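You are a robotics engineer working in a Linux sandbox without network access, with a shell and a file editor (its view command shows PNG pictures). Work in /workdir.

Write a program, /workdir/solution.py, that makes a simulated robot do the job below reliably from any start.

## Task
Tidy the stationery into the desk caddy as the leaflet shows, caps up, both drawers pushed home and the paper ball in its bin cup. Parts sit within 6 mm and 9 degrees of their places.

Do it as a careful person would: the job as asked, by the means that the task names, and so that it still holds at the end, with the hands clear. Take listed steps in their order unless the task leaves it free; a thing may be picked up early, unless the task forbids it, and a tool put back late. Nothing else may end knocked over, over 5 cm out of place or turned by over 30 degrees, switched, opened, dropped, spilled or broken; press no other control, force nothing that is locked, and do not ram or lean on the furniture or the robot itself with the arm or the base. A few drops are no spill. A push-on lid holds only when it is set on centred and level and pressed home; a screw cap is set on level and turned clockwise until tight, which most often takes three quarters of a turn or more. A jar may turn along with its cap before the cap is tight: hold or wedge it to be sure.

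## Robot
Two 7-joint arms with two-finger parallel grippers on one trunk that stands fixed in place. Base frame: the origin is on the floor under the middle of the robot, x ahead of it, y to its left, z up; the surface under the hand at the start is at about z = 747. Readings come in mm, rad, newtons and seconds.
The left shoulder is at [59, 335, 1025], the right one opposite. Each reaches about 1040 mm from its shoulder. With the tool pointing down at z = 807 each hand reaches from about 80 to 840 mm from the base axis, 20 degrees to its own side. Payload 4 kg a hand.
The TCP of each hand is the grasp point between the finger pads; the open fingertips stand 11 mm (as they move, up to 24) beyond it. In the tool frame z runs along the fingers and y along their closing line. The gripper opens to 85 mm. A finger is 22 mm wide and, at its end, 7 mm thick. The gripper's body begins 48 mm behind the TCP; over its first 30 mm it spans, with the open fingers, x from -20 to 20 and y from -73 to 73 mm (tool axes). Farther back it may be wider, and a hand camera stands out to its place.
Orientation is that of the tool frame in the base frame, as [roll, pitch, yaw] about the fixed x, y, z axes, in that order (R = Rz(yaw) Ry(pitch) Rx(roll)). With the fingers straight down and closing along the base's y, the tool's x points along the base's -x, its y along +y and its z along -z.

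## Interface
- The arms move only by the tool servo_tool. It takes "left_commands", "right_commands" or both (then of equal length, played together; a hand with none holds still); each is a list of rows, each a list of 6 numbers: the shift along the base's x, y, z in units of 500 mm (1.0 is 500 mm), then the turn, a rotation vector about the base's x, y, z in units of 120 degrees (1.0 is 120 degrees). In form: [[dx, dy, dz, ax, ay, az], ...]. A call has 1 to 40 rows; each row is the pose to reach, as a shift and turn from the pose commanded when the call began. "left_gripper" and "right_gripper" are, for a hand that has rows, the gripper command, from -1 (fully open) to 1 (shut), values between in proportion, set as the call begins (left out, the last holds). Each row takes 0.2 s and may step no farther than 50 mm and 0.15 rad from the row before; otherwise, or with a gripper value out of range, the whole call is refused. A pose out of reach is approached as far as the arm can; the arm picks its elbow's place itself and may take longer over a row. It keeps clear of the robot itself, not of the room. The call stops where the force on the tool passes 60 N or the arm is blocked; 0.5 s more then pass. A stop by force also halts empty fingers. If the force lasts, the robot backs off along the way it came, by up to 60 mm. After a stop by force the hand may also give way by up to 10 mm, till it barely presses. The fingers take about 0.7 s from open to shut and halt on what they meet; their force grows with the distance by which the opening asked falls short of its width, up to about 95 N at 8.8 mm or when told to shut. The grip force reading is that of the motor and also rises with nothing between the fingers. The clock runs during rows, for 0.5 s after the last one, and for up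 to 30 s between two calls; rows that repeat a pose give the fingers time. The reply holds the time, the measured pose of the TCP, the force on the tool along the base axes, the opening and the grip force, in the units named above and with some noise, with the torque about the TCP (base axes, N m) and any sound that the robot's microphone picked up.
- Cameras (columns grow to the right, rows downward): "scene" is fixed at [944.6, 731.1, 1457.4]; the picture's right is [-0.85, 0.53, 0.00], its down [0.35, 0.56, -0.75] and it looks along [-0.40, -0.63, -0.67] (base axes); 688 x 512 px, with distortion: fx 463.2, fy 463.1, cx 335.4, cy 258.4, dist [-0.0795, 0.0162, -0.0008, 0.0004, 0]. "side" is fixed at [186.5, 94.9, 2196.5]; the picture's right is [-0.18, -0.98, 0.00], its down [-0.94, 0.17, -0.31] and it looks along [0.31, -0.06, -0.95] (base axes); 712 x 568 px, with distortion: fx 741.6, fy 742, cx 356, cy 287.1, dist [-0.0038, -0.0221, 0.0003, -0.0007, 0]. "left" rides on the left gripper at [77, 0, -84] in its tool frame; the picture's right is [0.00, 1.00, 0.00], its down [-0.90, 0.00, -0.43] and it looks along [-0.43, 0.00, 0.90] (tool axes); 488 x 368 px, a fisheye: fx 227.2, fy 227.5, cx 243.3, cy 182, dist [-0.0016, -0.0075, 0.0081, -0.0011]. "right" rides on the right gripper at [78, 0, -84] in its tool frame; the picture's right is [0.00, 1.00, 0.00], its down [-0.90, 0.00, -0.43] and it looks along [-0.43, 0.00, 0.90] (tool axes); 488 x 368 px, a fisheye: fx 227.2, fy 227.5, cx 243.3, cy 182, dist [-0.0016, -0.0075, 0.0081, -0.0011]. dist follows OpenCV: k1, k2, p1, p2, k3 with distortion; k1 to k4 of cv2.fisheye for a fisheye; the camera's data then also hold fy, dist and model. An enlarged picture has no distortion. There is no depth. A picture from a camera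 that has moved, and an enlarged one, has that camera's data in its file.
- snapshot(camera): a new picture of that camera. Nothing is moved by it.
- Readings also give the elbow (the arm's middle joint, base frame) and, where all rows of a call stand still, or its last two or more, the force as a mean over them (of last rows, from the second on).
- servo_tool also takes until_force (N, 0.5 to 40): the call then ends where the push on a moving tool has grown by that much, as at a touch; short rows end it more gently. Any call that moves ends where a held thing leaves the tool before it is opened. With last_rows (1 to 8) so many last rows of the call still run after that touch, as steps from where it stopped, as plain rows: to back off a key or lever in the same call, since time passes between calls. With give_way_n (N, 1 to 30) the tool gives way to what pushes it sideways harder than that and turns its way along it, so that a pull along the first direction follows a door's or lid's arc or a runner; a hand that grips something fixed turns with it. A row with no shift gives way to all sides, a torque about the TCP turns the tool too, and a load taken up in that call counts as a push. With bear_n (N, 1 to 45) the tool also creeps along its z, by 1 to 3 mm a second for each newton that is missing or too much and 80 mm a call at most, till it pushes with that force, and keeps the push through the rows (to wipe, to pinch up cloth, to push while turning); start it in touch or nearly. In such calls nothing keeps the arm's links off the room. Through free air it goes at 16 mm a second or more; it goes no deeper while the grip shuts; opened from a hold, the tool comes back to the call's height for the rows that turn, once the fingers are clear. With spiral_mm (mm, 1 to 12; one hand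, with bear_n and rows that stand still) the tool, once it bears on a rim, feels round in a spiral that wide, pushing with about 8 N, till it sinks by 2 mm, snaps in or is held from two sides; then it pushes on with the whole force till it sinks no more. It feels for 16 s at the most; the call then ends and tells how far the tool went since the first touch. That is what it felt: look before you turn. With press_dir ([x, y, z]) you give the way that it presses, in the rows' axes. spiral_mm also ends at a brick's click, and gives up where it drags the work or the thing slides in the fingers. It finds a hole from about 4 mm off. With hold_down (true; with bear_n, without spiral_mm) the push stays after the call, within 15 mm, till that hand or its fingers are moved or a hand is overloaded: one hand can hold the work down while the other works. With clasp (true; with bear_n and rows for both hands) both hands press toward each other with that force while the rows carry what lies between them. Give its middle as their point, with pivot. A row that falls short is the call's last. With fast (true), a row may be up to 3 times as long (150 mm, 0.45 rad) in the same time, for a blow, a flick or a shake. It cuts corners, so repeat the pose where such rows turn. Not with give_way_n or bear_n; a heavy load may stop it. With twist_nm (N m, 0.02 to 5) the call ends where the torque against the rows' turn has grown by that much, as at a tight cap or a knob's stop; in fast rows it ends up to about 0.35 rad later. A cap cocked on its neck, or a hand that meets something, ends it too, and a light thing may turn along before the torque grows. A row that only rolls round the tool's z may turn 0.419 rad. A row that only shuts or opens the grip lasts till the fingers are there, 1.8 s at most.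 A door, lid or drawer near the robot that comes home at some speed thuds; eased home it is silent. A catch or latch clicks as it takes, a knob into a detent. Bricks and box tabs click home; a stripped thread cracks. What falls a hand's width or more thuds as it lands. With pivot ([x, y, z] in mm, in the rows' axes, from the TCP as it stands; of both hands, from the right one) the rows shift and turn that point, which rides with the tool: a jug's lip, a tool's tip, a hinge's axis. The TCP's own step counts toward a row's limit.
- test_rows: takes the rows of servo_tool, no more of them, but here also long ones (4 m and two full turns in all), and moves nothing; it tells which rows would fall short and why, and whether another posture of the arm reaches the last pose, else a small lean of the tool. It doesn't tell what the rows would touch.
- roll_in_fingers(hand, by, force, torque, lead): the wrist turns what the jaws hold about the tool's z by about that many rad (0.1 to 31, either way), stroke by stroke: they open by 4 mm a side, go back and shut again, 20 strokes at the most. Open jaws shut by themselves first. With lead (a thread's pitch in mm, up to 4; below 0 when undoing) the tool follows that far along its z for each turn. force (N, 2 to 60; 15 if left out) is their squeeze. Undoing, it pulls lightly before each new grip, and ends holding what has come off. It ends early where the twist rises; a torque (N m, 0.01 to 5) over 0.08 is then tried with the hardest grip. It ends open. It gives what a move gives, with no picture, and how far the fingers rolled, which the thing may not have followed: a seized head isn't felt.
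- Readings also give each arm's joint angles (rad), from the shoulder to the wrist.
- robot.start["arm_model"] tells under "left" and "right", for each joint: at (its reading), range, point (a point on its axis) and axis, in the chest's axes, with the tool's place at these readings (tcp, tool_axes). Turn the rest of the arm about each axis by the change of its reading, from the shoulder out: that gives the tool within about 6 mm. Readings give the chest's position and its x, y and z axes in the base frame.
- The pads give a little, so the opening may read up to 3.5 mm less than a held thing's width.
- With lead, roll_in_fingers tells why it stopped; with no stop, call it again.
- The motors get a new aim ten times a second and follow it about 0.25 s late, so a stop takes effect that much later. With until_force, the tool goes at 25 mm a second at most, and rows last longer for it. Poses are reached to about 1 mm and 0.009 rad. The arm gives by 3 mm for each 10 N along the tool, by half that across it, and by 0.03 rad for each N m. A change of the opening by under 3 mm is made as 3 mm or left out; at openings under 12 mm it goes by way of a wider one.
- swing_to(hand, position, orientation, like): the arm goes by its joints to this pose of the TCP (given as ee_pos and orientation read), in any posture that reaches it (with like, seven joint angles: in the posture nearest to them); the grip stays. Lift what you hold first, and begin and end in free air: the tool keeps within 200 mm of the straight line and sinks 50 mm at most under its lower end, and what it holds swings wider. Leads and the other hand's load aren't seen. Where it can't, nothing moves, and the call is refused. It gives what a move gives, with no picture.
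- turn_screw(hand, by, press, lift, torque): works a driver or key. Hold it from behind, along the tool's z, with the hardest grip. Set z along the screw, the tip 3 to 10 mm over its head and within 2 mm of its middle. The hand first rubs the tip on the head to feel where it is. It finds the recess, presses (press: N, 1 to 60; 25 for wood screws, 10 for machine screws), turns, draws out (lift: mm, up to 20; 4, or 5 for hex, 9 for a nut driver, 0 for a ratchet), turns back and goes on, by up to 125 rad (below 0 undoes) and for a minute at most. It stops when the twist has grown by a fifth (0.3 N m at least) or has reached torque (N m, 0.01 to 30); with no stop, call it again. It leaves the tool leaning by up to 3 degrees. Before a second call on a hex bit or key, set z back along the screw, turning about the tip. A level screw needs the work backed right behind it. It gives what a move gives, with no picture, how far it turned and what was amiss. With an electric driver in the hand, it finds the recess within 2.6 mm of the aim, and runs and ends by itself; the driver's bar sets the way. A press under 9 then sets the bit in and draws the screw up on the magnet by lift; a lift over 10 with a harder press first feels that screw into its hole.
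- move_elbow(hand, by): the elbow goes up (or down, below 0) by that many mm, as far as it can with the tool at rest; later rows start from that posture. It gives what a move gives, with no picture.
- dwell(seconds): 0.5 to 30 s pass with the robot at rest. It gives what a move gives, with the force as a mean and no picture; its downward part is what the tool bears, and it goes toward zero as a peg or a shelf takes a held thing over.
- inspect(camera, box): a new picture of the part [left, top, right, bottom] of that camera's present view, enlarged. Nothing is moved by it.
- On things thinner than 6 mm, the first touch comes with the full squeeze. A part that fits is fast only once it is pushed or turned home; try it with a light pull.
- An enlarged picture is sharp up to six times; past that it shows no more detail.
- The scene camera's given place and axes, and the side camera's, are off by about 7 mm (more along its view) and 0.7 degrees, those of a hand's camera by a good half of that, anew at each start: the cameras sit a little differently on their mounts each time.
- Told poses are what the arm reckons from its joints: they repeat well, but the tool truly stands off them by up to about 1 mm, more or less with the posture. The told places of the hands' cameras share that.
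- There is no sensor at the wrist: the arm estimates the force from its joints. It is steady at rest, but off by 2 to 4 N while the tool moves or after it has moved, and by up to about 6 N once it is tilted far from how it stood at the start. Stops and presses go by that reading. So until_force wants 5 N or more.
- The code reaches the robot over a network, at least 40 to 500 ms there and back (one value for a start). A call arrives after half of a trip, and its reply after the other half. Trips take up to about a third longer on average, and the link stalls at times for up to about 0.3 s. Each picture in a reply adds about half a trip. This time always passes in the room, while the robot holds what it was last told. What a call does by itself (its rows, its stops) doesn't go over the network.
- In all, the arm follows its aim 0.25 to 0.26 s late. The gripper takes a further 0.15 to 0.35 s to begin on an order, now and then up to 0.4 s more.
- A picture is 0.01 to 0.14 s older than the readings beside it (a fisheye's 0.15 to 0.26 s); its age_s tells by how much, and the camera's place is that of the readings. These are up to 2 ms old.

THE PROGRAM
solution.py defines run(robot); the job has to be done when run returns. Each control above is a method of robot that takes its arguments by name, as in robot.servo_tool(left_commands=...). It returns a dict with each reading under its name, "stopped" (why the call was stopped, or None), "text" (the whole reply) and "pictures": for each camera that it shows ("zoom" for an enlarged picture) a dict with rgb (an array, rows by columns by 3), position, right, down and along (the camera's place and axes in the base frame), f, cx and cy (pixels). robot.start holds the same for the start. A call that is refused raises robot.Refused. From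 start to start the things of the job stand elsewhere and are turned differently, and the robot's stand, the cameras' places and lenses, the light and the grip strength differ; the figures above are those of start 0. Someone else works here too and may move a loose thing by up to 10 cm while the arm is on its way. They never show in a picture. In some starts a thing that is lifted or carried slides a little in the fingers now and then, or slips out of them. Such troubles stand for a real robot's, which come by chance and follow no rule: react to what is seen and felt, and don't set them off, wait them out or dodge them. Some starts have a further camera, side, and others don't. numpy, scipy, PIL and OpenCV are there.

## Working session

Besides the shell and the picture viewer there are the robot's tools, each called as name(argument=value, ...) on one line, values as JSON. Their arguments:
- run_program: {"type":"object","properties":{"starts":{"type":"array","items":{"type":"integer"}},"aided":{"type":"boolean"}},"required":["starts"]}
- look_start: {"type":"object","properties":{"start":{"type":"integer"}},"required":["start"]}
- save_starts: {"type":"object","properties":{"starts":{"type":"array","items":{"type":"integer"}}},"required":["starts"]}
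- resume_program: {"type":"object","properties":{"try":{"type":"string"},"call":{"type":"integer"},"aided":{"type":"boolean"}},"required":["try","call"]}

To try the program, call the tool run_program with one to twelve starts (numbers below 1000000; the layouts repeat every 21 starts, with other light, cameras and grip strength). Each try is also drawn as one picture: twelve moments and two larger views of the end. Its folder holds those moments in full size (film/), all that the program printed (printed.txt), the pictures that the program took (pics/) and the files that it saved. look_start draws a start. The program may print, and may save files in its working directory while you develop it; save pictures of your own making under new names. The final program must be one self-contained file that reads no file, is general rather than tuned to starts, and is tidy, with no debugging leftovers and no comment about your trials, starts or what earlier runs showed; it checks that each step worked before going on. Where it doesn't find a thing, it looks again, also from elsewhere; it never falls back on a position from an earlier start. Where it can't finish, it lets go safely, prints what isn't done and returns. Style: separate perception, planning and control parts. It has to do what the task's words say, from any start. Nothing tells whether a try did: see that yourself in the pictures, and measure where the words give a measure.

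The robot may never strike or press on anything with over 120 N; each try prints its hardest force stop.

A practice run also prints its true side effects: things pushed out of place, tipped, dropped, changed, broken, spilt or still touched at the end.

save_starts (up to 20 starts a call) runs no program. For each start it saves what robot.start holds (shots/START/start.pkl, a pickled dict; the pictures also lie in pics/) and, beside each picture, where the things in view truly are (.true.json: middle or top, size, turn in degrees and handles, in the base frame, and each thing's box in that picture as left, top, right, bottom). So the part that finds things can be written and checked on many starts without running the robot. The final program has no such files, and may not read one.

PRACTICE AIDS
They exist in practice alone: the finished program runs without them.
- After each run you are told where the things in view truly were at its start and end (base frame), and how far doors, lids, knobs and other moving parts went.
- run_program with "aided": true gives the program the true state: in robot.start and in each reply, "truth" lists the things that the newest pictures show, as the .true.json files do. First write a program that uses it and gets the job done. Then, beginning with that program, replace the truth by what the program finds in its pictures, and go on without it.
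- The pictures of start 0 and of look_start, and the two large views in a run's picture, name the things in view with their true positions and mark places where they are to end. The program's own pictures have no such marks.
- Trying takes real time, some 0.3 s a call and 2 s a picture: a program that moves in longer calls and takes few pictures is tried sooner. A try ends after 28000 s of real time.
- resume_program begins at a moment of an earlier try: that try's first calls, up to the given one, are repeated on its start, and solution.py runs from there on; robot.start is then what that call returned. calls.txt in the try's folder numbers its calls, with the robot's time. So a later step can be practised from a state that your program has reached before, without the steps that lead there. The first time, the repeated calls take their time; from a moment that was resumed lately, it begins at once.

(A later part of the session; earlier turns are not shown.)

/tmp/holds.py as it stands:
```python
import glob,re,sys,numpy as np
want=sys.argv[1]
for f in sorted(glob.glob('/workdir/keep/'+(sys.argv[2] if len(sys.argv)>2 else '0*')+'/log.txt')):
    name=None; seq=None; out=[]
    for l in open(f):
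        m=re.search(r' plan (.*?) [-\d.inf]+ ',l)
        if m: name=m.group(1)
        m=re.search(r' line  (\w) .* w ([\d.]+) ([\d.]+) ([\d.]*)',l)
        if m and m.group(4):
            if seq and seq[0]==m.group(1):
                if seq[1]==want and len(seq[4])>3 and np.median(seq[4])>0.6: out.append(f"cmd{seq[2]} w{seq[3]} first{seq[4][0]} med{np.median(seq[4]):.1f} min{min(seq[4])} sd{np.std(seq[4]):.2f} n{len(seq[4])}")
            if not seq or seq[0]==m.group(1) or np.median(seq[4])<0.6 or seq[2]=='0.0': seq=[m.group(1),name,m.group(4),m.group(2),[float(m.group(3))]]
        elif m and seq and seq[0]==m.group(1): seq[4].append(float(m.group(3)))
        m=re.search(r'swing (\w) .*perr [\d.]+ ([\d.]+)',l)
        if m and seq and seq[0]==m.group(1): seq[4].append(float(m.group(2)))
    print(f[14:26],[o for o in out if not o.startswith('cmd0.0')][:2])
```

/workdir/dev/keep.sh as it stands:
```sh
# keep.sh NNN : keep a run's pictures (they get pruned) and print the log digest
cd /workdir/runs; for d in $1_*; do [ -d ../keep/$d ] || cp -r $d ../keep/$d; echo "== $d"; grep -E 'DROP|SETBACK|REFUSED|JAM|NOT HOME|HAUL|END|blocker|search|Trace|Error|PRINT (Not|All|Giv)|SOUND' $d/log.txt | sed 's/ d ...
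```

```bash
cd /workdir && sh dev/keep.sh 033 4 | cut -c1-110; for d in keep/033_*; do echo $d $(grep -h squeeze $d/log.txt | awk '{print $(NF-1)":"$NF}'); done; python3 /tmp/holds.py "staple box" "033*"; grep -h " held\|miss" keep/033_*/log.txt | cut -c1-150 | head -30
```

```text
== 033_start63
 211    423 PRINT Not done: grey drawer, black drawer, tape, punch, memo block, paste stick, correction fluid,
 211    423 END 400 MB rt 473 cpu 66
== 033_start68
 212    358 PRINT Not done: grey drawer, black drawer, tape, punch, memo block, paste stick, correction fluid,
 212    358 END 394 MB rt 402 cpu 63
== 033_start73
 157    290 SETBACK staple box the staple box slipped out of the fingers | err [-2.   -3.18 23.15]
 165    300 search  staple box [((0.82), ([691., 291., 768.]), 0)] 
 270    440 PRINT Not done: grey drawer, black drawer, tape, punch, memo block, paste stick, correction fluid,
 270    440 END 395 MB rt 482 cpu 69
== 033_start87
 203    397 PRINT Not done: grey drawer, black drawer, tape, punch, memo block, paste stick, correction fluid,
 203    397 END 402 MB rt 452 cpu 69
== 033_start89
 151    309 REFUSED it found no way there; nothing moved left [43.49548961004416, 296.93007041838996, 1079.170
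 151    309 REFUSED it found no way there; nothing moved left [91.46098309677393, 282.56200563117056, 1065.069
 196    381 PRINT Not done: grey drawer, black drawer, tape, punch, memo block, paste stick, correction fluid,
 196    381 END 398 MB rt 424 cpu 64
== 033_start90
 221    404 PRINT Not done: grey drawer, black drawer, tape, punch, memo block, paste stick, correction fluid,
 221    404 END 395 MB rt 449 cpu 62
keep/033_start63 0.5:1.5 0.9:1.2 1.4:1.9 2.1:3.4
keep/033_start68 0.5:0.7 0.9:2.1
keep/033_start73 0.5:0.9 0.9:1.2 1.4:20.4 0.5:0.3 0.9:1.3 1.4:2.2
keep/033_start87 0.5:2.6
keep/033_start89 0.5:2.2
keep/033_start90 0.5:0.8 0.9:2.3
033_start63/ ['cmd49.4 w51.1 first3.7 med3.5 min3.2 sd0.22 n9']
033_start68/ ['cmd53.3 w54.5 first1.8 med1.8 min1.8 sd0.21 n8']
033_start73/ ['cmd32.2 w33.2 first2.0 med2.5 min2.0 sd0.38 n10']
033_start87/ ['cmd33.0 w33.7 first3.0 med3.1 min2.5 sd0.33 n9']
033_start89/ ['cmd53.5 w54.5 first2.0 med2.1 min1.5 sd0.40 n8']
033_start90/ ['cmd30.4 w31.3 first3.0 med2.7 min2.4 sd0.26 n9']
 162    340 held staple box 0.88 [-0.15 -0.33 -1.58  0.09  0.03  0.08] False | err [ 0.48 -0.24 -1.77] dyaw 180 tilt 0
 177    370 held staple box 0.8 [0.21 0.47 1.68 0.5  0.42 0.23] 0.74 | err [ 0.92 -0.08 -0.19] dyaw -179 tilt 0
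 183    374 held staple box 0.8 [0.36 0.13 0.31 0.15 0.07 0.02] 0.72 | err [ 0.62  0.37 -0.96] dyaw -180 tilt 0
 183    374 miss  2.9 [-0.32  0.22  7.34  0.47  0.16  0.05] 
 189    380 held staple box 0.79 [-0.18 -0.06 -0.54  0.28 -0.04 -0.12] 0.72 | err [ 1.05 -0.43 -0.55] dyaw -180 tilt 0
 189    380 miss  -4.7 [-0.12  0.47 -0.29  0.21  0.12 -0.08] 
 161    296 held staple box 0.88 [ 0.31  0.18 -0.66 -0.13  0.29  0.07] False | err [ 0.81 -0.93 -0.1 ] dyaw 0 tilt 0
 176    317 held staple box 0.75 [ 0.1  -0.37  0.22 -0.12  0.02 -0.16] 0.73 | err [-0.6  -1.07 -0.31] dyaw -0 tilt 0
 182    320 held staple box 0.72 [-0.38 -0.28  0.3   0.09  0.14  0.15] 0.74 | err [-0.66 -0.69 -0.21] dyaw -0 tilt 0
 182    320 miss  3.0 [-0.26  0.22  7.66  0.25  0.12  0.02] 
 188    324 held staple box 0.82 [ 0.07  0.14  0.43 -0.16  0.34  0.07] 0.74 | err [ 0.25 -1.06  0.16] dyaw -0 tilt 0
 188    324 miss  -4.7 [-0.29 -0.2  -0.06 -0.3   0.24  0.15] 
 156    289    line  l 5 [-0.18 -0.31 45.1 ] [684.6 287.3 839.6] F [-0.5, 1.8, 1.1] w 32.0 0.1  stopped in row 5 (left hand): the held thing left the 
 220    375 held staple box 0.89 [ 1.3  -0.27 -0.3   0.35 -0.48 -0.05] False | err [-1.13 -3.48  0.17] dyaw 179 tilt 0
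 233    391 held staple box 0.84 [0.68 0.05 0.47 0.33 0.81 0.04] 0.79 | err [-1.8  -0.22  0.97] dyaw 180 tilt 1
 239    395 held staple box 0.82 [-0.16  0.37 -0.29  0.11  0.02  0.1 ] 0.81 | err [-1.7  -0.06  1.25] dyaw 180 tilt 0
 239    395 miss  2.5 [-0.14  0.17  7.26  0.02  0.35  0.07] 
 245    399 held staple box 0.79 [-0.22 -0.02 -0.19  0.58 -0.5  -0.07] 0.79 | err [-1.37 -0.22  1.04] dyaw 180 tilt 0
 245    399 miss  -4.7 [ 0.44  0.08  0.06  0.48 -0.63  0.08] 
 162    342 held staple box 0.8 [-0.4   0.74 -1.15  0.08  0.05 -0.01] False | err [-0.68  0.58 -1.42] dyaw 1 tilt 0
 174    361 held staple box 0.69 [-0.09  0.1   1.21  0.01  0.09 -0.1 ] 0.73 | err [ 0.68 -0.2  -0.99] dyaw -0 tilt 0
 180    365 held staple box 0.71 [-0.05 -0.21 -0.19  0.02 -0.1   0.08] 0.74 | err [ 0.32  0.16 -0.48] dyaw -0 tilt 0
 180    365 miss  2.9 [ 0.23  0.17  7.58  0.02  0.29 -0.06] 
 186    370 held staple box 0.72 [-0.11 -0.17 -0.19  0.06 -0.11 -0.1 ] 0.73 | err [ 0.78 -0.1  -0.96] dyaw -0 tilt 0
 186    370 miss  -4.5 [-0.16  0.04  0.23  0.23 -0.25  0.08] 
 144    298 held staple box 0.68 [ 0.55  0.31 -1.39  0.01  0.03 -0.07] False | err [ 0.17 -0.03 -1.14] dyaw 0 tilt 0
 159    324 held staple box 0.64 [-0.2  -0.07  1.99 -0.    0.01 -0.32] 0.72 | err [-0.01 -0.38 -0.98] dyaw 0 tilt 0
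 165    328 held staple box 0.59 [-0.34 -0.35 -0.78  0.03  0.    0.12] 0.74 | err [-1.06 -0.32 -0.26] dyaw -0 tilt 0
 165    328 miss  2.6 [-0.23 -0.29  7.21  0.22  0.14  0.22] 
 171    335 held staple box 0.6 [ 0.38  0.1   0.26 -0.11 -0.37 -0.1 ] 0.74 | err [-0.24 -0.37 -1.2 ] dyaw -0 tilt 0
```

```bash
cd /workdir && grep -B8 -A12 REFUSED keep/033_start89/log.txt | cut -c1-330; cat src/46_route.py src/40_arm.py
```

```text
 141    295 squeeze  staple box 0.5 2.2 
 142    297    line  r 5 [ 0.56  0.31 44.93] [655.3 155.1 830. ] F [0.0, -1.1, 0.2] w 54.5 2.1  
 144    298 held staple box 0.68 [ 0.55  0.31 -1.39  0.01  0.03 -0.07] False | err [ 0.17 -0.03 -1.14] dyaw 0 tilt 0
 144    298 plan staple box 0.3 r30/w54@[ 694. -278.  831.]out0 rt 348
 145    300    swing r [624.6 133.  869.3] qerr 0.02 perr 0.4 2.3 
 146    303    swing r [ 693.5 -277.6  860.2] qerr 0.01 perr 0.4 2.1 
 147    304    line  r 3 [  0.04  -0.05 -10.1 ] [ 693.5 -277.8  849.2] F [1.8, -0.9, 0.5] w 54.5 1.9  
 151    309    swing l [ 147.3  280.5 1060.9] qerr 0.13 perr 0.5 0.1 
 151    309 REFUSED it found no way there; nothing moved left [43.49548961004416, 296.93007041838996, 1079.1709901069278] [-1.76  0.07 -2.67  2.15 -0.04  1.87 -1.35] {'left': ([-1.85,  0.22, -2.48,  2.04,  0.1 ,  1.68, -0.87]), 'right': ([-0.23,  0.76, -0.48,  1.69,  0.96,  0.36,  2.37])}
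 151    309 REFUSED it found no way there; nothing moved left [91.46098309677393, 282.56200563117056, 1065.0693044119128] [-1.87  0.14 -2.62  2.1   0.03  1.77 -1.09] {'left': ([-1.85,  0.22, -2.48,  2.04,  0.1 ,  1.68, -0.87]), 'right': ([-0.23,  0.76, -0.48,  1.69,  0.96,  0.36,  2.37])}
 152    312    swing l [ 209.7   89.4 1157.3] qerr 0.04 perr 0.6 0.1 
 153    315    swing l [ 390.5   15.1 1335.5] qerr 0.02 perr 1.0 0.1 
 154    318    swing l [ 533.5   58.9 1403.3] qerr 0.01 perr 0.3 0.0 
 155    320    swing l [ 676.9   98.4 1461.6] qerr 0.03 perr 0.7 0.0 
 156    323    swing l [ 681.3 -109.7  960.4] qerr 0.01 perr 0.8 0.0 
 159    324 held staple box 0.64 [-0.2  -0.07  1.99 -0.    0.01 -0.32] 0.72 | err [-0.01 -0.38 -0.98] dyaw 0 tilt 0
 160    327    line  r 4 [  0.22   0.25 -13.18] [ 693.8 -277.5  836.7] F [1.1, -0.6, 0.2] w 54.5 3.0  
 165    328 held staple box 0.59 [-0.34 -0.35 -0.78  0.03  0.    0.12] 0.74 | err [-1.06 -0.32 -0.26] dyaw -0 tilt 0
 165    328 miss  2.6 [-0.23 -0.29  7.21  0.22  0.14  0.22] 
 166    334    line  r 5 [ 0.14  0.47 -7.08] [ 693.3 -276.7  829.5] F [0.2, -0.8, 0.6] w 54.5 2.3  
 171    335 held staple box 0.6 [ 0.38  0.1   0.26 -0.11 -0.37 -0.1 ] 0.74 | err [-0.24 -0.37 -1.2 ] dyaw -0 tilt 0
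 171    335 miss  -4.3 [-0.35  0.64  0.3   0.17 -0.22  0.15] 
class Router:
    """Finds ways through free air, in joint space, for one arm and the balls that ride with its tool."""

    MARGIN = 20.0
    LEVERS = np.array([700, 750, 450, 550, 300, 380, 130])    # mm that the hand may move for a radian

    def __init__(self, arm, load, solids, level):
        self.arm, self.load, self.solids, self.level = arm, load, solids, level

    def _room(self, balls):
        return np.minimum(self.solids.clearance(balls, self.MARGIN + 1), balls[..., 2] - balls[..., 3] - self.level).min(-1)

    def room(self, joints):
        return self._room(self.arm.balls(joints, self.load))

    def hand_room(self, tools):
        return self._room(carried(tools, self.load))

    @classmethod
    def length(cls, first, second):
        return np.linalg.norm((second - first) * cls.LEVERS, axis=-1)

    def gate(self, tool):
        """The pose straight above the tool's at which free air begins, or as near to that as is safe."""
        rises = np.arange(0, 121, 10.0)
        rooms = self.hand_room(shifted(np.broadcast_to(tool, (len(rises), 4, 4)), rises[:, None] * EZ))
        passable = np.minimum.accumulate(rooms) > min(rooms[0], 3.0) - 0.5
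        return shifted(tool, rises[np.argmax(np.minimum(rooms, self.MARGIN) * passable - 0.02 * rises)] * EZ)

    def vias(self, start, goal, count, spread):
        """Postures in free air round the straight way, most of them higher and nearer to the shoulder."""
        rng = np.random.default_rng(count)
        joints = start + rng.uniform(-0.3, 1.3, (count, 1)).clip(0, 1) * (goal - start)
        joints += rng.normal(0, spread, joints.shape) * rng.random((count, 1))
        tools = self.arm.forward(joints)[0]
        inward = unit((self.arm.shoulder - tools[:, :3, 3]) * (1, 1, 0))
        shifts = rng.random((count, 1)) ** 2 * 200 * inward + rng.uniform(20, 260, (count, 1)) * EZ
        joints = self.arm.solve(shifted(tools, shifts), joints, 4)[0]
        joints = joints[np.isfinite(self.arm.strain(joints)) & (joints[:, 3] > 0.3)]
        return joints[self.room(joints) > self.MARGIN]

    def route(self, start, goal):
        """The postures to pass from start to goal, the goal last; None if no way is found."""
        ends = np.array([start, goal])
        end_rooms = self.room(ends)

        def free(first, second):
            joints = np.linspace(first, second, int(self.length(first, second) / 16) + 3)
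            near_ends = np.min(end_rooms - 1 + 0.1 * self.length(joints[:, None], ends), 1)
            need = np.minimum(near_ends, self.MARGIN - 1)
            return all(np.all(self.room(joints[pick]) > need[pick]) for pick in (slice(2, None, 5), slice(None)))

        if free(start, goal):
            return [goal]
        for count, spread in ((40, 0.1), (120, 0.9)):
            nodes = np.r_[ends, self.vias(start, goal, count, spread)]
            lengths = self.length(nodes[:, None], nodes) + 60
            known = np.zeros(lengths.shape, bool)
            for _ in range(3 * count):
                before = dijkstra(lengths, indices=1, return_predecessors=True)[1]
                if before[0] < 0:
                    break
                path = [0]
                while path[-1] != 1:
                    path.append(before[path[-1]])
                for a, b in zip(path, path[1:]):
                    if not known[a, b] and not free(nodes[a], nodes[b]):
                        lengths[a, b] = lengths[b, a] = np.inf
                        break
                    known[a, b] = known[b, a] = True
                else:
                    return list(nodes[path[1:]])
        return None


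SIGHT = turn(EY, np.radians(-6)) @ EZ     # the middle of what a hand camera sees past its fingers


def viewpoints(arm, centre, distances):
    """Tool poses (eyes, rolls, 4, 4) from which the arm's camera looks at a point, and those eyes."""
    azimuth, elevation, distance = grid(np.radians(np.arange(0, 360, 15)), np.radians((15, 28, 42, 57, 72, 85)), distances).T
    axes = turn(EZ, azimuth) @ turn(EY, -np.pi / 2 - elevation)
    eyes = centre - distance[:, None] * axes[:, :, 2]
    axes = axes[:, None] @ turn(EZ, np.radians(np.arange(0, 360, 45))) @ aligning(SIGHT, EZ)
    return frame(axes, eyes[:, None] - axes @ arm.camera[:3, 3]), eyes


def unlike(views, centre):
    """A wish for sights (unit vectors from a point to an eye) that differ from those of earlier views."""
    earlier = np.reshape([unit(view.eye - centre) for view in views], (-1, 3))
    return lambda sights: 3 * np.clip(1 - np.arccos(np.abs(sights @ earlier.T).clip(0, 1)) / 1.1, 0, 1).max(1, initial=0)


def along_axis(axis, elevation):
    """A wish for sights from either end of a level axis, that many degrees above it."""
    level = unit(axis * (1, 1, 0))
    best = np.cos(np.radians(elevation)) * np.array([level, -level]) + np.sin(np.radians(elevation)) * EZ
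    return lambda sights: 5 * (1 - np.max(sights @ best.T, 1))


def from_above(wish):
    return lambda sights: wish(sights) / 2 + 6 * (1 - sights[:, 2])


def across_grip(tool, own_sight):
    """A wish for the sights that tell most beside the holding hand's own: low, and along the line of the pads."""
    return lambda sights: along_axis(tool[:3, 1], 30)(sights) / 2 + 2 * (sights @ unit(own_sight)) ** 2
# ======================================================================================
# Planning
# ======================================================================================

def fingertip(width):
    """How far the fingertips stand beyond the TCP at an opening."""
    return 57.5 * np.sqrt(1 - ((np.asarray(width) / 2 - 5.7) / 57.5) ** 2) - 33.0


# Balls (x, y, z, radius) of a finger, from the middle of its pad's end, and of the hand, in the tool's frame.
FINGER = np.r_[as_balls(grid((-10.5, 10.5), (0.5, 7), [-0.5]), 0.5),
               as_balls(grid((-7.25, 0, 7.25), [3.75], np.arange(-3.75, -35, -7.5)), 3.75),
               as_balls(grid([0], [7.5], (-13, -23, -33)), 7), as_balls(grid((-6, 6), [12], [-44]), 11)]
HAND = np.array([(0, 0, -69, 22), (0, -22, -90, 23), (0, 22, -90, 23), (-41, 0, -93, 21), (-41, 0, -112, 21),
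                 (0, 0, -122, 42), (0, 0, -160, 42), (0, 0, -200, 44), (48, 0, -116, 20), (58, -26, -157, 33),
                 (58, 26, -157, 33), (0, 0, -250, 54), (78, 0, -99, 26), (0, 0, -309, 66)], float)
LOWEST = [0, 2, -2, -1]


def hand_balls(width):
    """Balls (..., n, 4) that cover a hand at the given openings, in the tool's frame."""
    width = np.minimum(width, 85.0)[..., None, None]
    pad = width / 2 * np.array([0, 1, 0, 0]) + fingertip(width) * np.array([0, 0, 1, 0])
    knuckle, hinge = pad + (0, 17, -53, 16), (0, 46, -79, 17) + width * np.array([0, 0.156, 0, 0])
    links = [knuckle + share * (hinge - knuckle) for share in (0, 0.33, 0.67, 1)]
    struts = [(1 - share) * (pad + (x, 9, -46, 9)) + share * np.array([x, 14, -58, 10])
              for x in (-11, 11) for share in (0, 0.5)]
    finger = np.concatenate([pad + FINGER, *links, *struts], -2)
    return np.concatenate([finger, finger * (1, -1, 1, 1), np.broadcast_to(HAND, width.shape[:-2] + HAND.shape)], -2)


class Arm:
    """Kinematics of one arm: a ball-jointed shoulder and wrist with an elbow between them."""

    SWIVELS = np.radians([-40, -20, 0, 20, 40, 60])    # of the elbow, outward from straight up

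    def __init__(self, side, start):
        model = start["arm_model"][side]
        chest = frame(np.array(start["chest axes"]).T, start["chest position"])
        self.side = side
        self.outward = 1 if side == "left" else -1
        self.low, self.high = np.array(model["range"]).T
        self.points = apply(chest, model["point"])
        self.axes = unit(np.array(model["axis"]) @ chest[:3, :3].T)
        tool_axes = Rotation.from_matrix(np.array(model["tool_axes"]).T).as_matrix()
        self.tool = chest @ frame(tool_axes, model["tcp"])
        self.tool, self.points, self.axes = self.forward(-np.array(model["at"]))
        self.signs = np.sign(self.axes[:, 1] + self.axes[:, 2])
        self.shoulder = self.points[1]
        self.upper, self.fore = np.diff(self.points[[1, 3, 5], 2])
        self.hand = self.tool[2, 3] - self.points[5, 2]
        self.reach = self.upper + self.fore - 6
        self.camera = inverse(told_pose(start, side)) @ camera_pose(start["pictures"][side])

    def forward(self, joints):
        """Tool pose, and a point and the direction of each joint's axis, for joints (..., 7)."""
        joints = np.asarray(joints, float)
        rotation = np.broadcast_to(np.eye(3), joints.shape[:-1] + (3, 3))
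        origin = np.zeros(joints.shape[:-1] + (3,))
        points, axes = [], []
        for i, (point, axis) in enumerate(zip(self.points, self.axes)):
            points.append(origin + rotation @ point)
            axes.append(rotation @ axis)
            rotation = rotation @ turn(axis, joints[..., i])
            origin = points[-1] - rotation @ point
        return frame(rotation, origin) @ self.tool, np.stack(points, -2), np.stack(axes, -2)

    def wrist(self, tools):
        return tools[..., :3, 3] - self.hand * tools[..., :3, 2]

    def postures(self, tools):
        """Nearly exact joint angles (n, postures, 7) for tool poses (n, 4, 4), and what each costs."""
        line = self.wrist(tools) - self.shoulder
        span = np.linalg.norm(line, axis=-1)
        along = line / span[:, None]
        up = unit(EZ - along * along[:, 2:])
        out = np.cross(up, along) * self.outward
        ahead = np.minimum((span ** 2 + self.upper ** 2 - self.fore ** 2) / (2 * span), self.upper - 1e-3)
        radius = np.sqrt(self.upper ** 2 - ahead ** 2)
        swivel = self.SWIVELS[:, None]
        elbow = (along * ahead[:, None])[:, None] + radius[:, None, None] * (
            up[:, None] * np.cos(swivel) + out[:, None] * np.sin(swivel))
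        upper, fore = unit(elbow), unit(line[:, None] - elbow)
        hinge = unit(np.cross(upper, fore))
        bend = np.arccos(np.clip(np.sum(upper * fore, -1), -1, 1))
        shoulder = np.stack([np.cross(hinge, upper), hinge, upper], -1)
        wrist = np.stack([np.cross(hinge, fore), hinge, fore], -2) @ (tools[:, None, :3, :3] @ self.tool[:3, :3].T)
        inner = np.concatenate([self._ball(shoulder, 1), bend[..., None]], -1)
        joints = np.concatenate([np.concatenate([inner, self._ball(wrist, b)], -1) for b in (1, -1)], 1) * self.signs
        cost = self.strain(joints) + np.tile(0.6 * (self.SWIVELS - 0.2) ** 2, 2)
        cost[span > self.reach] = np.inf
        return joints, cost

    @staticmethod
    def _ball(rotation, sign):
        """The z, y, z angles of a ball joint."""
        return np.stack([np.arctan2(sign * rotation[..., 1, 2], sign * rotation[..., 0, 2]),
                         sign * np.arccos(np.clip(rotation[..., 2, 2], -1, 1)),
                         np.arctan2(sign * rotation[..., 2, 1], -sign * rotation[..., 2, 0])], -1)

    def strain(self, joints):
        """How awkward postures are: near a limit, stretched, with a straight wrist or a twisted shoulder."""
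        room = np.minimum(joints - self.low, self.high - joints)
        cost = np.sum(4 * np.clip(0.5 - room, 0, None) ** 2, -1)
        cost += 8 * np.clip(0.35 - np.abs(joints[..., 5]), 0, None) ** 2
        cost += 4 * np.clip(0.75 - joints[..., 3], 0, None) ** 2
        cost += 0.3 * np.sum(np.clip(np.abs(joints[..., [0, 2, 4]]) - 1.5, 0, None) ** 2, -1)
        return np.where(room.min(-1) > 0.14, cost, np.inf)

    def solve(self, tools, joints, rounds=6):
        """Joint angles near `joints` that reach `tools` exactly, and whether they do within the limits."""
        joints = np.array(joints, float)
        for _ in range(rounds):
            now, points, axes = self.forward(joints)
            spin = Rotation.from_matrix((tools[..., :3, :3] @ np.swapaxes(now[..., :3, :3], -1, -2)).reshape(-1, 3, 3))
            miss = np.concatenate([(tools[..., :3, 3] - now[..., :3, 3]) / 300,
                                   spin.as_rotvec().reshape(joints.shape[:-1] + (3,))], -1)
            slope = np.concatenate([np.cross(axes, now[..., None, :3, 3] - points) / 300, axes], -1)
            normal = np.swapaxes(slope, -1, -2) @ slope + 1e-4 * np.eye(6)
            joints += np.clip((slope @ np.linalg.solve(normal, miss[..., None]))[..., 0], -0.4, 0.4)
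        room = np.minimum(joints - self.low, self.high - joints).min(-1)
        return joints, (np.abs(miss).max(-1) < 0.003) & (room > 0.06)

    def link_balls(self, joints):
        """The tool's pose and balls over the forearm and the outer half of the upper arm."""
        tool, points, _ = self.forward(joints)
        shoulder, elbow, wrist = (points[..., i:i + 1, :] for i in (1, 3, 5))
        shares = np.linspace(0, 0.8, 5)[:, None]
        return tool, as_balls(np.concatenate([elbow + 0.7 * shares[1:] * (shoulder - elbow),
                                              elbow + shares * (wrist - elbow)], -2), 64.0)

    def balls(self, joints, load):
        """Balls over the whole arm; `load` are those that ride with the tool."""
        tool, links = self.link_balls(joints)
        return np.concatenate([carried(tool, load), links], -2)

    def solids(self, joints, width):
        """The arm as a few coarse solids, for the other arm to keep clear of."""
        tool, points, _ = self.forward(joints)
        half = width / 2 + 9
        solids = (block((-11, -half, -25), (11, half, fingertip(width))) + block((-20, -72, -100), (20, 72, -25))
                  + block((-55, -50, -185), (96, 50, -82)) + block((-52, -52, -360), (52, 52, -185), True)).placed(tool)
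        for start, end in ((points[1], points[3]), (points[3], points[5])):
            link = block((-58, -58, -50), (58, 58, np.linalg.norm(end - start) + 50), True)
            solids += link.placed(frame(aligning(EZ, end - start), start))
        return solids
```

```bash
cd /workdir && sed -n 252,440p src/22_kit.py; grep -c REFUSED keep/*/log.txt | grep -v ":0"
```

```text
class Thing(Unknown):
    """The caddy or one of the parts, as the robot believes it to be."""

    def __init__(self, kind, pose=None, scale=1.0):
        super().__init__(pose, scale)
        self.kind, self.shape = kind, kind.shape
        self.known = pose is not None
        self.oriented = False    # it is settled which way round it lies
        self.strayed = False     # it has left its pose, and is likely somewhere near
        self.stowed = None       # its pose in the caddy's frame, once it is in its place

    @property
    def seated(self):
        return self.stowed is not None

    def lose(self):
        self.known, self.oriented, self.strayed, self.stowed = False, False, True, None

    def solids(self, grow=0.0):
        return self.shape.solids.placed(self.pose, self.scale, grow)

    def screen(self, grow):
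        return self.shape.screen.placed(self.pose, self.scale, grow)

    @property
    def middle(self):
        return apply(self.pose, [self.shape.centre * self.scale])[0]

    @property
    def radius(self):
        low, high = self.shape.solids.bounds()
        return np.linalg.norm(high - low) / 2 * self.scale

    def resting(self, up, yaws):
        """Its poses with that axis up and its middle over the origin of a level top, at each of the yaws."""
        tipped = frame(aligning(up, EZ))
        bottom = self.shape.solids.placed(tipped, self.scale).bounds()[0][2]
        middle = apply(tipped, [self.shape.centre * self.scale])[0]
        return frame(turn(EZ, yaws)) @ shifted(tipped, -np.r_[middle[:2], bottom])

    def skin(self, pose):
        return carried(pose, as_balls(self.shape.skin * self.scale, 1.0))

    def outside(self, margin=0.0):
        """Points on the box round it that a camera should see."""
        low, high = np.array(self.shape.solids.bounds()) * self.scale + [[-margin], [margin]]
        points = apply(self.pose, grid(*np.linspace(low, high, 3).T))
        points[:, 2] = np.maximum(points[:, 2], self.solids().bounds()[0][2] + 3)
        return points

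    @property
    def lengthwise(self):
        """That of its axes along which it reaches farthest over the desk."""
        reaches = np.linalg.norm(self.pose[:2, :3], axis=0) * np.ptp(self.shape.solids.bounds(), axis=0)
        return self.pose[:3, reaches.argmax()]

    @property
    def askew(self):
        """Whether it leans instead of resting on one of its sides."""
        up = np.abs(self.pose[2, :3])
        return up.max() < 0.998 and (self.kind.turns != ROUND or up[2] > 0.06)

    def nearby(self):
        """Its pose, and those that are easily taken for it: shifted lengthwise, or after a half turn on the spot."""
        axes = self.pose[:3, :3].T if self.strayed or self.askew else [EZ]
        turned = [frame(turn(axis, np.pi), self.middle) @ shifted(self.pose, -self.middle) for axis in axes]
        turned = [pose for pose in turned if likeness_gap(self, pose, self.pose)[1] > 90 and not self.kind.crumpled]
        shifts = (0, -6, 6, -13, 13) if turned else (0,)
        return [shifted(pose, shift * self.lengthwise) for pose in (self.pose, *turned) for shift in shifts]


class Desk:
    """All that the robot believes about the desk."""

    def __init__(self):
        self.level = 750.0
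        self.caddy = Thing(Kind("caddy", caddy_shape()))
        self.steps = [[Thing(kind) for kind in step] for step in leaflet_steps()]
        self.parts = [part for step in self.steps for part in step]
        self.leaflet = Solids()
        self.unseen = block((640, -1500, 0), (2000, 1500, self.level + 300)) + block(
            (200, -1500, 0), (2000, 1500, self.level + 120))
        self.ground = np.zeros((0, 2))     # points that are known to lie over the desk's top

    def solids(self, *without, grow=0.0):
        things = [thing for thing in [self.caddy, *self.parts] if thing.known and thing not in without]
        return sum((thing.solids(grow) for thing in things), self.leaflet)

    def obstacles(self, *without):
        """What the hands keep clear of: the things, the places where strayed ones may be, and the unseen room."""
        solids = self.solids(*without) + self.unseen
        for thing in [self.caddy, *self.parts]:
            if thing.strayed and not thing.known:
                middle, reach = thing.middle[:2], 100 + thing.radius
                solids += block(np.r_[middle - reach, 0], np.r_[middle + reach, self.level + 100], True)
        return solids

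    def room(self, thing, points):
        """How far points are from the desk's top and from all things but that one, the caddy's hollows being open."""
        caddy, balls = self.caddy, as_balls(points[:, :3])
        parts = self.loose() if thing is caddy else [part for part in self.parts if part.known and part is not thing]
        gaps = [points[:, 2] - self.level, sum((part.solids() for part in parts), Solids()).clearance(balls)]
        if thing is not caddy:
            hollows = caddy_hollows().placed(caddy.pose, caddy.scale)
            gaps.append(np.maximum(caddy.solids().clearance(balls), -hollows.clearance(balls)))
        return np.min(gaps, 0)

    def bears(self, thing, pose):
        """Whether the desk or another thing would bear a thing at a pose, without its being sunk into them."""
        skin = thing.skin(pose)
        gaps = self.room(thing, skin)
        return gaps.min() < 8 and np.mean(gaps < -4) < 0.15 and skin[:, 2].min() > self.level - 6

    def loose(self):
        return [part for part in self.parts if part.known and not part.seated]

    def seat(self, part, out=0.0):
        """Where the part belongs, or so far out of there."""
        kind, scale = part.kind, self.caddy.scale
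        return self.caddy.pose @ frame(kind.seat[:3, :3], kind.seat[:3, 3] * scale + out * kind.way)

    def way(self, part):
        return self.caddy.pose[:3, :3] @ part.kind.way

    def offset(self, part):
        """How far a part is short of its seat and beside the way there (mm), and turned from it (degrees)."""
        seat, way = self.seat(part), self.way(part)
        shift = part.middle - apply(seat, [part.shape.centre * part.scale])[0]
        return shift @ way, np.linalg.norm(np.cross(shift, way)), likeness_gap(part, part.pose, seat)[1]

    def at_home(self, part):
        out, beside, angle = self.offset(part)
        return -4 < out < part.kind.leeway and beside < max(part.kind.leeway, 4) and angle < 7 and part.known

    def in_bay(self, part):
        out, beside, angle = self.offset(part)
        return part.kind.slides and -4 < out < 60 and beside < 4 and angle < 7

    def settle(self, part):
        """Counts a part as put away, or no longer, by where it lies; gives whether it is."""
        part.stowed = inverse(self.caddy.pose) @ part.pose if self.at_home(part) else None
        return part.seated

    def follow_caddy(self):
        for part in self.parts:
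            if part.seated:
                part.pose = self.caddy.pose @ part.stowed

    def mouth(self, part):
        """Points on the caddy round the opening that a part goes into."""
        middle = apply(self.seat(part), [part.shape.centre * part.scale])[0]
        x, y, _ = apply(inverse(self.caddy.pose), [middle])[0] / self.caddy.scale
        if part.kind.slides:
            points = grid(x + np.array([-45, 0, 45]), [FRONT - 1], (3, 25, CADDY_TOP + 1))
        else:
            points = grid(x + np.array([-45, 0, 45]), y + np.array([-45, 0, 45]), [CADDY_TOP + 1])
        return apply(self.caddy.pose, points * self.caddy.scale)

    def footprint(self, pose):
        """The room that the caddy takes at a pose, with what the drawers need before it until they are in."""
        ahead = 20 if all(part.seated for part in self.parts if part.kind.slides) else 135
        solids = block((-90, FRONT, -10), (90, -FRONT, 100)) + block((-62, FRONT - ahead, -10), (62, FRONT, 100))
        solids += block(np.r_[np.subtract(CUP, 42), -10], np.r_[np.add(CUP, 42), 100], True)
        return solids.placed(pose, self.caddy.scale)

    def fence(self, things, headroom=0.0):
        """Keeps the arms to the part of the desk round the leaflet and those things, and so far above it.

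        A wall stands past the desk's left end, and low screens at its far side and its right end.
        """
        middles, board = np.array([thing.middle for thing in things]), self.leaflet.poses[0]
        rightward, top = board[:3, 0], self.level + 420
        places = (middles - board[:3, 3]) @ rightward
        ends = (block((-2000, -2000, 0), (min(places.min() - 130, -430), 2000, 3000))
                + block((max(places.max() + 200, 850), -2000, 0), (2000, 2000, top)))
        far = max(middles[:, 0].max() + 130, self.caddy.middle[0] + 290, 930)
        self.ground = middles[:, :2]
        self.unseen = (block((far, -1500, 0), (2000, 1500, top)) + block((-500, -1500, 0), (170, 1500, top - 200))
                       + ends.placed(frame(aligning(EX, rightward), board[:3, 3] * (1, 1, 0))))
        if headroom:
            self.unseen += block((0, -1500, 0), (2000, 1500, self.level + headroom))
keep/017_start65/log.txt:1
keep/024_start71/log.txt:1
keep/026_start77/log.txt:1
keep/026_start99/log.txt:4
keep/027_start84/log.txt:2
keep/031_start86/log.txt:1
keep/031_start87/log.txt:1
keep/031_start91/log.txt:1
keep/031_start92/log.txt:2
keep/033_start89/log.txt:2
```

```bash
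cd /workdir && cat src/70_scout.py
```

```text
# ======================================================================================
# The job
# ======================================================================================

class Scout:
    """Moves the hand cameras about to find the things and to keep the beliefs about them true."""

    SURE = 0.45     # the grade from which a thing counts as found
    GONE = 0.28     # the support under which a thing isn't where it is expected
    SEARCH_ORDER = ("punch", "stapler", "memo block", "staple box", "paste stick", "green marker", "orange marker",
                    "black drawer", "tape", "grey drawer", "correction fluid", "paper ball")
    AREA = np.array([(300, -720), (980, 700)])

    def __init__(self, hands, mover, desk):
        self.hands, self.mover, self.desk = hands, mover, desk
        self.outlooks = itertools.cycle(((0, 480), (-50, 420), (30, 450)))

    def look(self, points, sought, wish, sides=SIDES, distances=(230, 300, 400), staying=0.0):
        sides = [side for side in sides if not self.mover.holds(side)]
        return self.hands.zoom(self.mover.face(points, sought, wish, sides, distances, staying), points)

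    def survey(self):
        """Overlapping views of the desk from above, each time from other places."""
        views, (ahead, height) = [], next(self.outlooks)
        for side in (side for side in SIDES if not self.mover.holds(side)):
            arm = self.hands.arms[side]
            for x, y, tilt in ((480, 80, 15), (720, 80, 28), (720, 240, 28), (720, 400, 28), (480, 400, 15), (480, 240, 15)):
                axes = turn(EX, arm.outward * y / 2700) @ turn(EY, ahead / height - np.radians(tilt)) @ np.diag([1.0, -1, -1])
                eye = np.array([x + ahead, arm.outward * y, self.desk.level + height])
                self.mover.go(side, [frame(axes, eye - axes @ arm.camera[:3, 3])])
                views.append(self.hands.picture(side, (144, 10, 344, 210), height + 20))
        return views

    def explore(self):
        """Finds the leaflet, the caddy and the parts, and how the cameras truly sit."""
        desk, tiles = self.desk, self.survey()
        for camera in self.hands.cameras.values():
            camera.white = np.median([view.image[::8, ::8] for view in tiles if view.camera is camera], (0, 1, 2))
        desk.leaflet = find_leaflet(tiles, desk.level)
        self.find_caddy(tiles)
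        desk.fence([desk.caddy], 120)
        self.calibrate()
        parts, grades = sorted(desk.parts, key=lambda part: self.SEARCH_ORDER.index(part.kind.name)), {}
        for part in parts:
            part.scale = desk.caddy.scale
            for grades[part], part.pose in next(self.candidates(part, tiles, self.AREA))[:1]:
                part.known = True
            dev_note('tiles', part, round(grades.get(part, 0), 2))  #DEV
        doubtful = [part for part in parts if grades.get(part, 0) < 0.6 or part.kind.name in self.SEARCH_ORDER[-2:]]
        desk.fence([desk.caddy, *(part for part in parts if part not in doubtful)], 120)
        for part in doubtful:
            if not (part.known and self.examine(part)):
                self.search(part, tiles, self.AREA)
        desk.fence([desk.caddy, *desk.loose()])

    def find_caddy(self, tiles):
        desk, ranked = self.desk, []
        for pose in sightings(desk.caddy, tiles, desk.leaflet, *self.AREA, desk.level, [EZ])[:3]:
            guess = Thing(desk.caddy.kind, pose)
            views = [view for view in tiles if view.shows(guess.middle[None], desk.leaflet)[0]]
            fit([guess], views, {guess: doubt(10, (0.5, 0.5, 3), 0.03)} | fresh_errors(views, 2, 0.3),
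                desk.leaflet, (8, 5, 3, 1.5))
            ranked.append((grade(guess, views, desk.leaflet), guess))
            fresh_errors(views)
        dev_note('caddy', None, [round(c[0], 2) for c in ranked])  #DEV
        if not ranked:
            raise Setback("the caddy isn't to be seen")
        best = best_first(ranked)[0][1]
        desk.caddy.pose, desk.caddy.scale = best.pose, best.scale
        desk.caddy.known = desk.caddy.oriented = True

    def calibrate(self):
        """Measures the caddy, the desk's height and the cameras' mounts together, from widely differing views."""
        desk, caddy, views = self.desk, self.desk.caddy, []
        for side in SIDES[::-1]:
            own = []
            for distances in ((330, 400), (450, 520), (300, 360), (380, 480)):
                own.append(self.look(caddy.outside(), [caddy], unlike(own, caddy.middle), [side], distances, 9))
            self.mover.park(side, caddy.pose)
            views += own
        score = fit_mounts(caddy, views, desk.leaflet)
        dev_note('calibrated', caddy, round(score, 2), caddy.pose[2, 3].round(1), [step_between(np.eye(4), c.pose) * [1, 1, 1, 57, 57, 57] for c in self.hands.cameras.values()])  #DEV
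        dev_show('cal', [caddy], views, desk.leaflet)  #DEV
        if score < 0.5:
            for camera in self.hands.cameras.values():
                camera.pose = np.eye(4)
            raise Setback("the views of the caddy don't agree")
        desk.level = apply(caddy.pose, grid((-85, 85), (-65, 65), [0]) * caddy.scale)[:, 2].min()

    def others(self, thing):
        """The solids that may hide a thing."""
        return self.desk.solids(thing, grow=0.5)

    def rank(self, thing, poses, views, reaches=(4, 2, 1, 0.5), measure=grade):
        """Each pose of a resting thing fitted to the views, with its grade, the best first."""
        others, ranked = self.others(thing), []
        for pose in poses:
            guess = Thing(thing.kind, pose, thing.scale)
            seen = views if len(views) < 5 else best_views(guess.middle, views, others, 4)
            height = guess.solids().bounds()[0][2] - self.desk.level
            guess.pose, tilt = shifted(pose, -height * (height < -2.5) * EZ), 2.0 if height > 3 else 0.2
            likely = doubt(5, 6) if guess.askew else doubt((5, 5, 0.7), (tilt, tilt, 6))
            fit([guess], seen, {guess: likely} | fresh_errors(seen), others, reaches)
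            ranked.append((measure(guess, seen, others), guess.pose))
            fresh_errors(seen)
        return best_first(ranked)

    def guesses(self, thing, views, area):
        """Batches of likely poses: flat on the desk, the usual side up first; any way up; flat on the caddy."""
        desk, others, ups = self.desk, self.others(thing), thing.kind.ups
        yield sightings(thing, views, others, *area, desk.level, ups[:1])
        if thing is not desk.caddy:
            yield sightings(thing, views, others, *area, desk.level, ups[1:])
            yield tumbles(thing, views, others, desk.room, *np.c_[area, (desk.level, desk.level + 140)])
            top = np.clip(np.array(desk.caddy.solids().bounds())[:, :2], *area)
            for height in (CADDY_TOP, TRAY, FLOOR):
                yield sightings(thing, views, others, *top, desk.level + height * thing.scale, ups)

    def candidates(self, thing, views, area):
        """Batches of graded poses at which a thing may rest, neither afloat nor inside another thing."""
        for poses in self.guesses(thing, views, area):
            yield [entry for entry in self.rank(thing, poses, views, (4, 2, 1.2)) if self.desk.bears(thing, entry[1])]

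    def examine(self, thing):
        """Looks closely at a resting thing, settles its pose and which way round it lies; gives whether it is there."""
        first = unlike([], thing.middle) if thing.oriented else along_axis(np.cross(EZ, thing.lengthwise), 45)
        views = [self.look(thing.outside(8), [thing], first)]
        while True:
            views.append(self.look(thing.outside(8), [thing], unlike(views, thing.middle)))
            if thing.oriented:
                ranked = self.rank(thing, [thing.pose], views, measure=support)
                if ranked[0][0] < 0.65:
                    ranked += self.rank(thing, [thing.pose], views, (1.5, 0.8, 0.5), support)
                    ranked = best_first(ranked + self.rank(thing, shoves(thing, views), views, measure=support))[:1]
            else:
                ranked = best_first((score - 0.05 * (pose[2, 2] < -0.9), pose)
                                    for score, pose in self.rank(thing, thing.nearby(), views))
                ranked = [ranked[0], *(entry for entry in ranked if likeness_gap(thing, entry[1], ranked[0][1])[1] > 90)]
            best, thing.pose = ranked[0]
            dev_note('examine', thing, thing.oriented, [round(c[0], 2) for c in ranked[:6]], round(np.degrees(np.arccos(thing.pose[2, 2].clip(-1, 1)))))  #DEV
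            clear = best > self.SURE and all(other < best - 0.04 for other, _ in ranked[1:])
            if clear or len(views) == 4 or best < 0.6 * self.SURE:
                dev_show('examine', [thing], views, self.others(thing))  #DEV
                thing.known = thing.oriented = best > self.SURE
                thing.strayed &= not thing.known
                return thing.known

    def search(self, thing, views, area):
        """Examines the poses that the views suggest for a thing, the convincing ones at once; gives whether it is found."""
        last, ranked = thing.pose, []
        thing.known = thing.oriented = False
        dev_search(self, thing, views, area)  #DEV

        def confirmed(pose):
            thing.pose, thing.known = pose, True
            if not self.examine(thing):
                thing.pose = last
            return thing.known

        for batch in self.candidates(thing, views, area):
            dev_note('search', None, thing.kind.name, [(round(c[0], 2), Thing(thing.kind, c[1]).middle.round(), round(np.degrees(np.arccos(c[1][2, 2].clip(-1, 1))))) for c in batch[:3]])  #DEV
            if batch and batch[0][0] > 0.7 and confirmed(batch.pop(0)[1]):
                return True
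            ranked += [entry for entry in batch if entry[0] > 0.2]
        return any(map(confirmed, distinct(thing, best_first(ranked))))

    def find(self, thing):
        """Finds a thing that isn't where it was thought to be: near there first, then anywhere."""
        if thing.strayed:
            place, reach = np.r_[thing.middle[:2], self.desk.level + 15], 100 + min(thing.radius, 60)
            points, views = place + reach * grid((-1, 0, 1), (-1, 0, 1), [0]), []
            for _ in range(3):
                views.append(self.look(points, [self.desk.caddy], from_above(unlike(views, place)), distances=(390, 450)))
            if self.search(thing, views, np.array([place[:2] - reach, place[:2] + reach])):
                return
        if not self.search(thing, self.survey(), self.AREA):
            thing.strayed = False
            raise Setback(f"the {thing.kind.name} isn't to be seen")

    def locate(self, thing):
        """Makes sure of a resting thing's pose, seeking it if it has gone."""
        if thing.known and not self.examine(thing):
            thing.lose()
        if not thing.known:
            self.find(thing)
        if thing is self.desk.caddy:
            self.desk.follow_caddy()

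    def recall(self):
        """Finds again whatever has strayed."""
        for thing in [self.desk.caddy, *self.desk.parts]:
            if thing.strayed:
                self.locate(thing)

    def glance(self, thing, side):
        """A resting thing's pose as one camera sees it from where it is; None if the thing isn't there."""
        view = self.hands.zoom(side, thing.outside(6))
        score, pose = self.rank(thing, [thing.pose], [view], (3, 1.5, 0.8), support)[0]
        distance, angle = likeness_gap(thing, pose, thing.pose)
        dev_note('glance', thing, round(score, 2), round(distance, 1), round(angle, 1))  #DEV
        dev_show('glance', [Thing(thing.kind, pose, thing.scale)], [view], self.others(thing))  #DEV
        return pose if score > self.GONE and distance < 2.5 + 4 * score and angle < 6 else None

    def audit(self, part):
        """Checks those things round a part and round the caddy that the cameras can see from where they are."""
        desk = self.desk
        for thing in [desk.caddy, *desk.loose()]:
            near = min(np.linalg.norm(thing.middle - site.middle) for site in (part, desk.caddy)) < 260
            sides = [side for side in SIDES if self.mover.unseen(side, thing.outside(3), thing) < 0.3]
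            if thing is not part and near and sides and all(self.glance(thing, side) is None for side in sides):
                self.locate(thing)

    def widened(self, view, wanted=True):
        """A view just taken and, if wanted, one of the whole caddy from the same place."""
        return [view, self.hands.zoom(view.camera.side, self.desk.caddy.outside())] if wanted else [view]

    def measure_held(self, watches=0, caddy=False):
        """Measures how the part sits in the hand, by its own camera and by so many views of the other one.

        With `caddy`, the caddy is measured in the same views. Gives how far the part had slid (mm, degrees).
        """
        hands, desk, hold = self.hands, self.desk, self.mover.hold
        part, tool = hold.part, hands.pose(hold.side)
        things, points = ([part, desk.caddy], np.r_[part.outside(3), desk.mouth(part)]) if caddy else ([part], part.outside(8))
        views = self.widened(hands.zoom(hold.side, points), caddy)
        wish, staying = across_grip(tool, views[0].eye - points.mean(0)), -0.4
        for _ in range(watches):
            views += self.widened(self.look(points, [part], wish, staying=staying), caddy)
            wish, staying = unlike(views[-1:], points.mean(0)), 9

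        def fitted(thing, pose, others):
            for each in things:
                each.pose = pose if each is thing else others[each]
            doubts = fresh_errors(views)
            if not part.kind.crumpled:
                doubts[part] = doubt((3, 0.5, 3), (0.6, 4, 0.6), axes=tool[:3, :3])
            if caddy:
                doubts[desk.caddy] = doubt((1.5, 1.5, 0.3), (0.05, 0.05, 0.5))
            fit(things, views, doubts, desk.solids(*things), (3, 1.5, 0.8, 0.5))
            return support(thing, views, self.others(thing)), thing.pose

        def settle(thing, expected, rivals):
            """Fits a thing where it is expected and, if that isn't convincing, at rival poses; gives the support."""
            before = {each: each.pose for each in things}
            score, pose = fitted(thing, expected, before)
            if score > 0.6 or thing.kind.crumpled:
                return score
            thing.pose = expected
            ranked = [(score + 0.05, pose), *(fitted(thing, rival, before) for rival in rivals())]
            return fitted(thing, best_first(ranked)[0][1], before)[0]

        expected = tool @ hold.inside
        settle(part, expected, lambda: slips(part, tool, views))
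        caddy_gone = caddy and settle(desk.caddy, desk.caddy.pose, lambda: shoves(desk.caddy, views)) < self.GONE
        hold.inside = inverse(tool) @ part.pose
        desk.follow_caddy()
        dev_note('held', part, round(support(part, views, self.others(part)), 2), step_between(expected, part.pose) * [1, 1, 1, 57, 57, 57], caddy and round(support(desk.caddy, views, self.others(desk.caddy)), 2))  #DEV
        dev_show('held', things, views, desk.solids(*things))  #DEV
        self.mover.check_hold()
        if caddy_gone:
            desk.caddy.strayed = True
            raise Setback("the caddy isn't where it was")
        return likeness_gap(part, expected, part.pose)

    def measure_drawer(self, drawer):
        """Measures a drawer in its bay together with the caddy."""
        desk, points = self.desk, self.desk.mouth(drawer)
        views = self.widened(self.look(points, [drawer], along_axis(desk.caddy.pose[:3, 0], 55)))
        views += self.widened(self.look(points, [drawer], unlike(views, points.mean(0))))
        doubts = {drawer: doubt((0.6, 3, 0.4), (0.4, 0.3, 0.6), axes=desk.caddy.pose[:3, :3]),
                  desk.caddy: doubt((2, 2, 0.3), (0.05, 0.05, 1))} | fresh_errors(views)
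        fit([drawer, desk.caddy], views, doubts, desk.solids(drawer, desk.caddy), (4, 2, 1, 0.5))
        desk.settle(drawer)
        desk.follow_caddy()
        dev_note('drawer', drawer, np.round(desk.offset(drawer), 1), round(support(drawer, views, self.others(drawer)), 2))  #DEV
        dev_show('drawer', [drawer, desk.caddy], views, desk.solids(drawer, desk.caddy))  #DEV

    def review(self):
        """Looks over the caddy once more; a part that has left its place no longer counts as put away."""
        desk, caddy = self.desk, self.desk.caddy
        self.locate(caddy)
        points, views = np.r_[caddy.outside(), caddy.middle + [80 * EZ]], []
        for _ in range(3):
            views.append(self.look(points, [caddy, *desk.parts], from_above(unlike(views, caddy.middle)), distances=(400,)))
        for part in (part for part in desk.parts if part.seated):
            if part.kind.slides:
                self.measure_drawer(part)
                continue
            score, pose = self.rank(part, [part.pose], views, (3, 1.5, 0.8), support)[0]
            dev_note('review', part, round(score, 2), np.round(likeness_gap(part, pose, part.pose), 1))  #DEV
            if score < self.SURE or likeness_gap(part, pose, part.pose)[0] > 3:
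                self.locate(part)
                desk.settle(part)
        dev_show('review', desk.parts, views, caddy.solids())  #DEV
```

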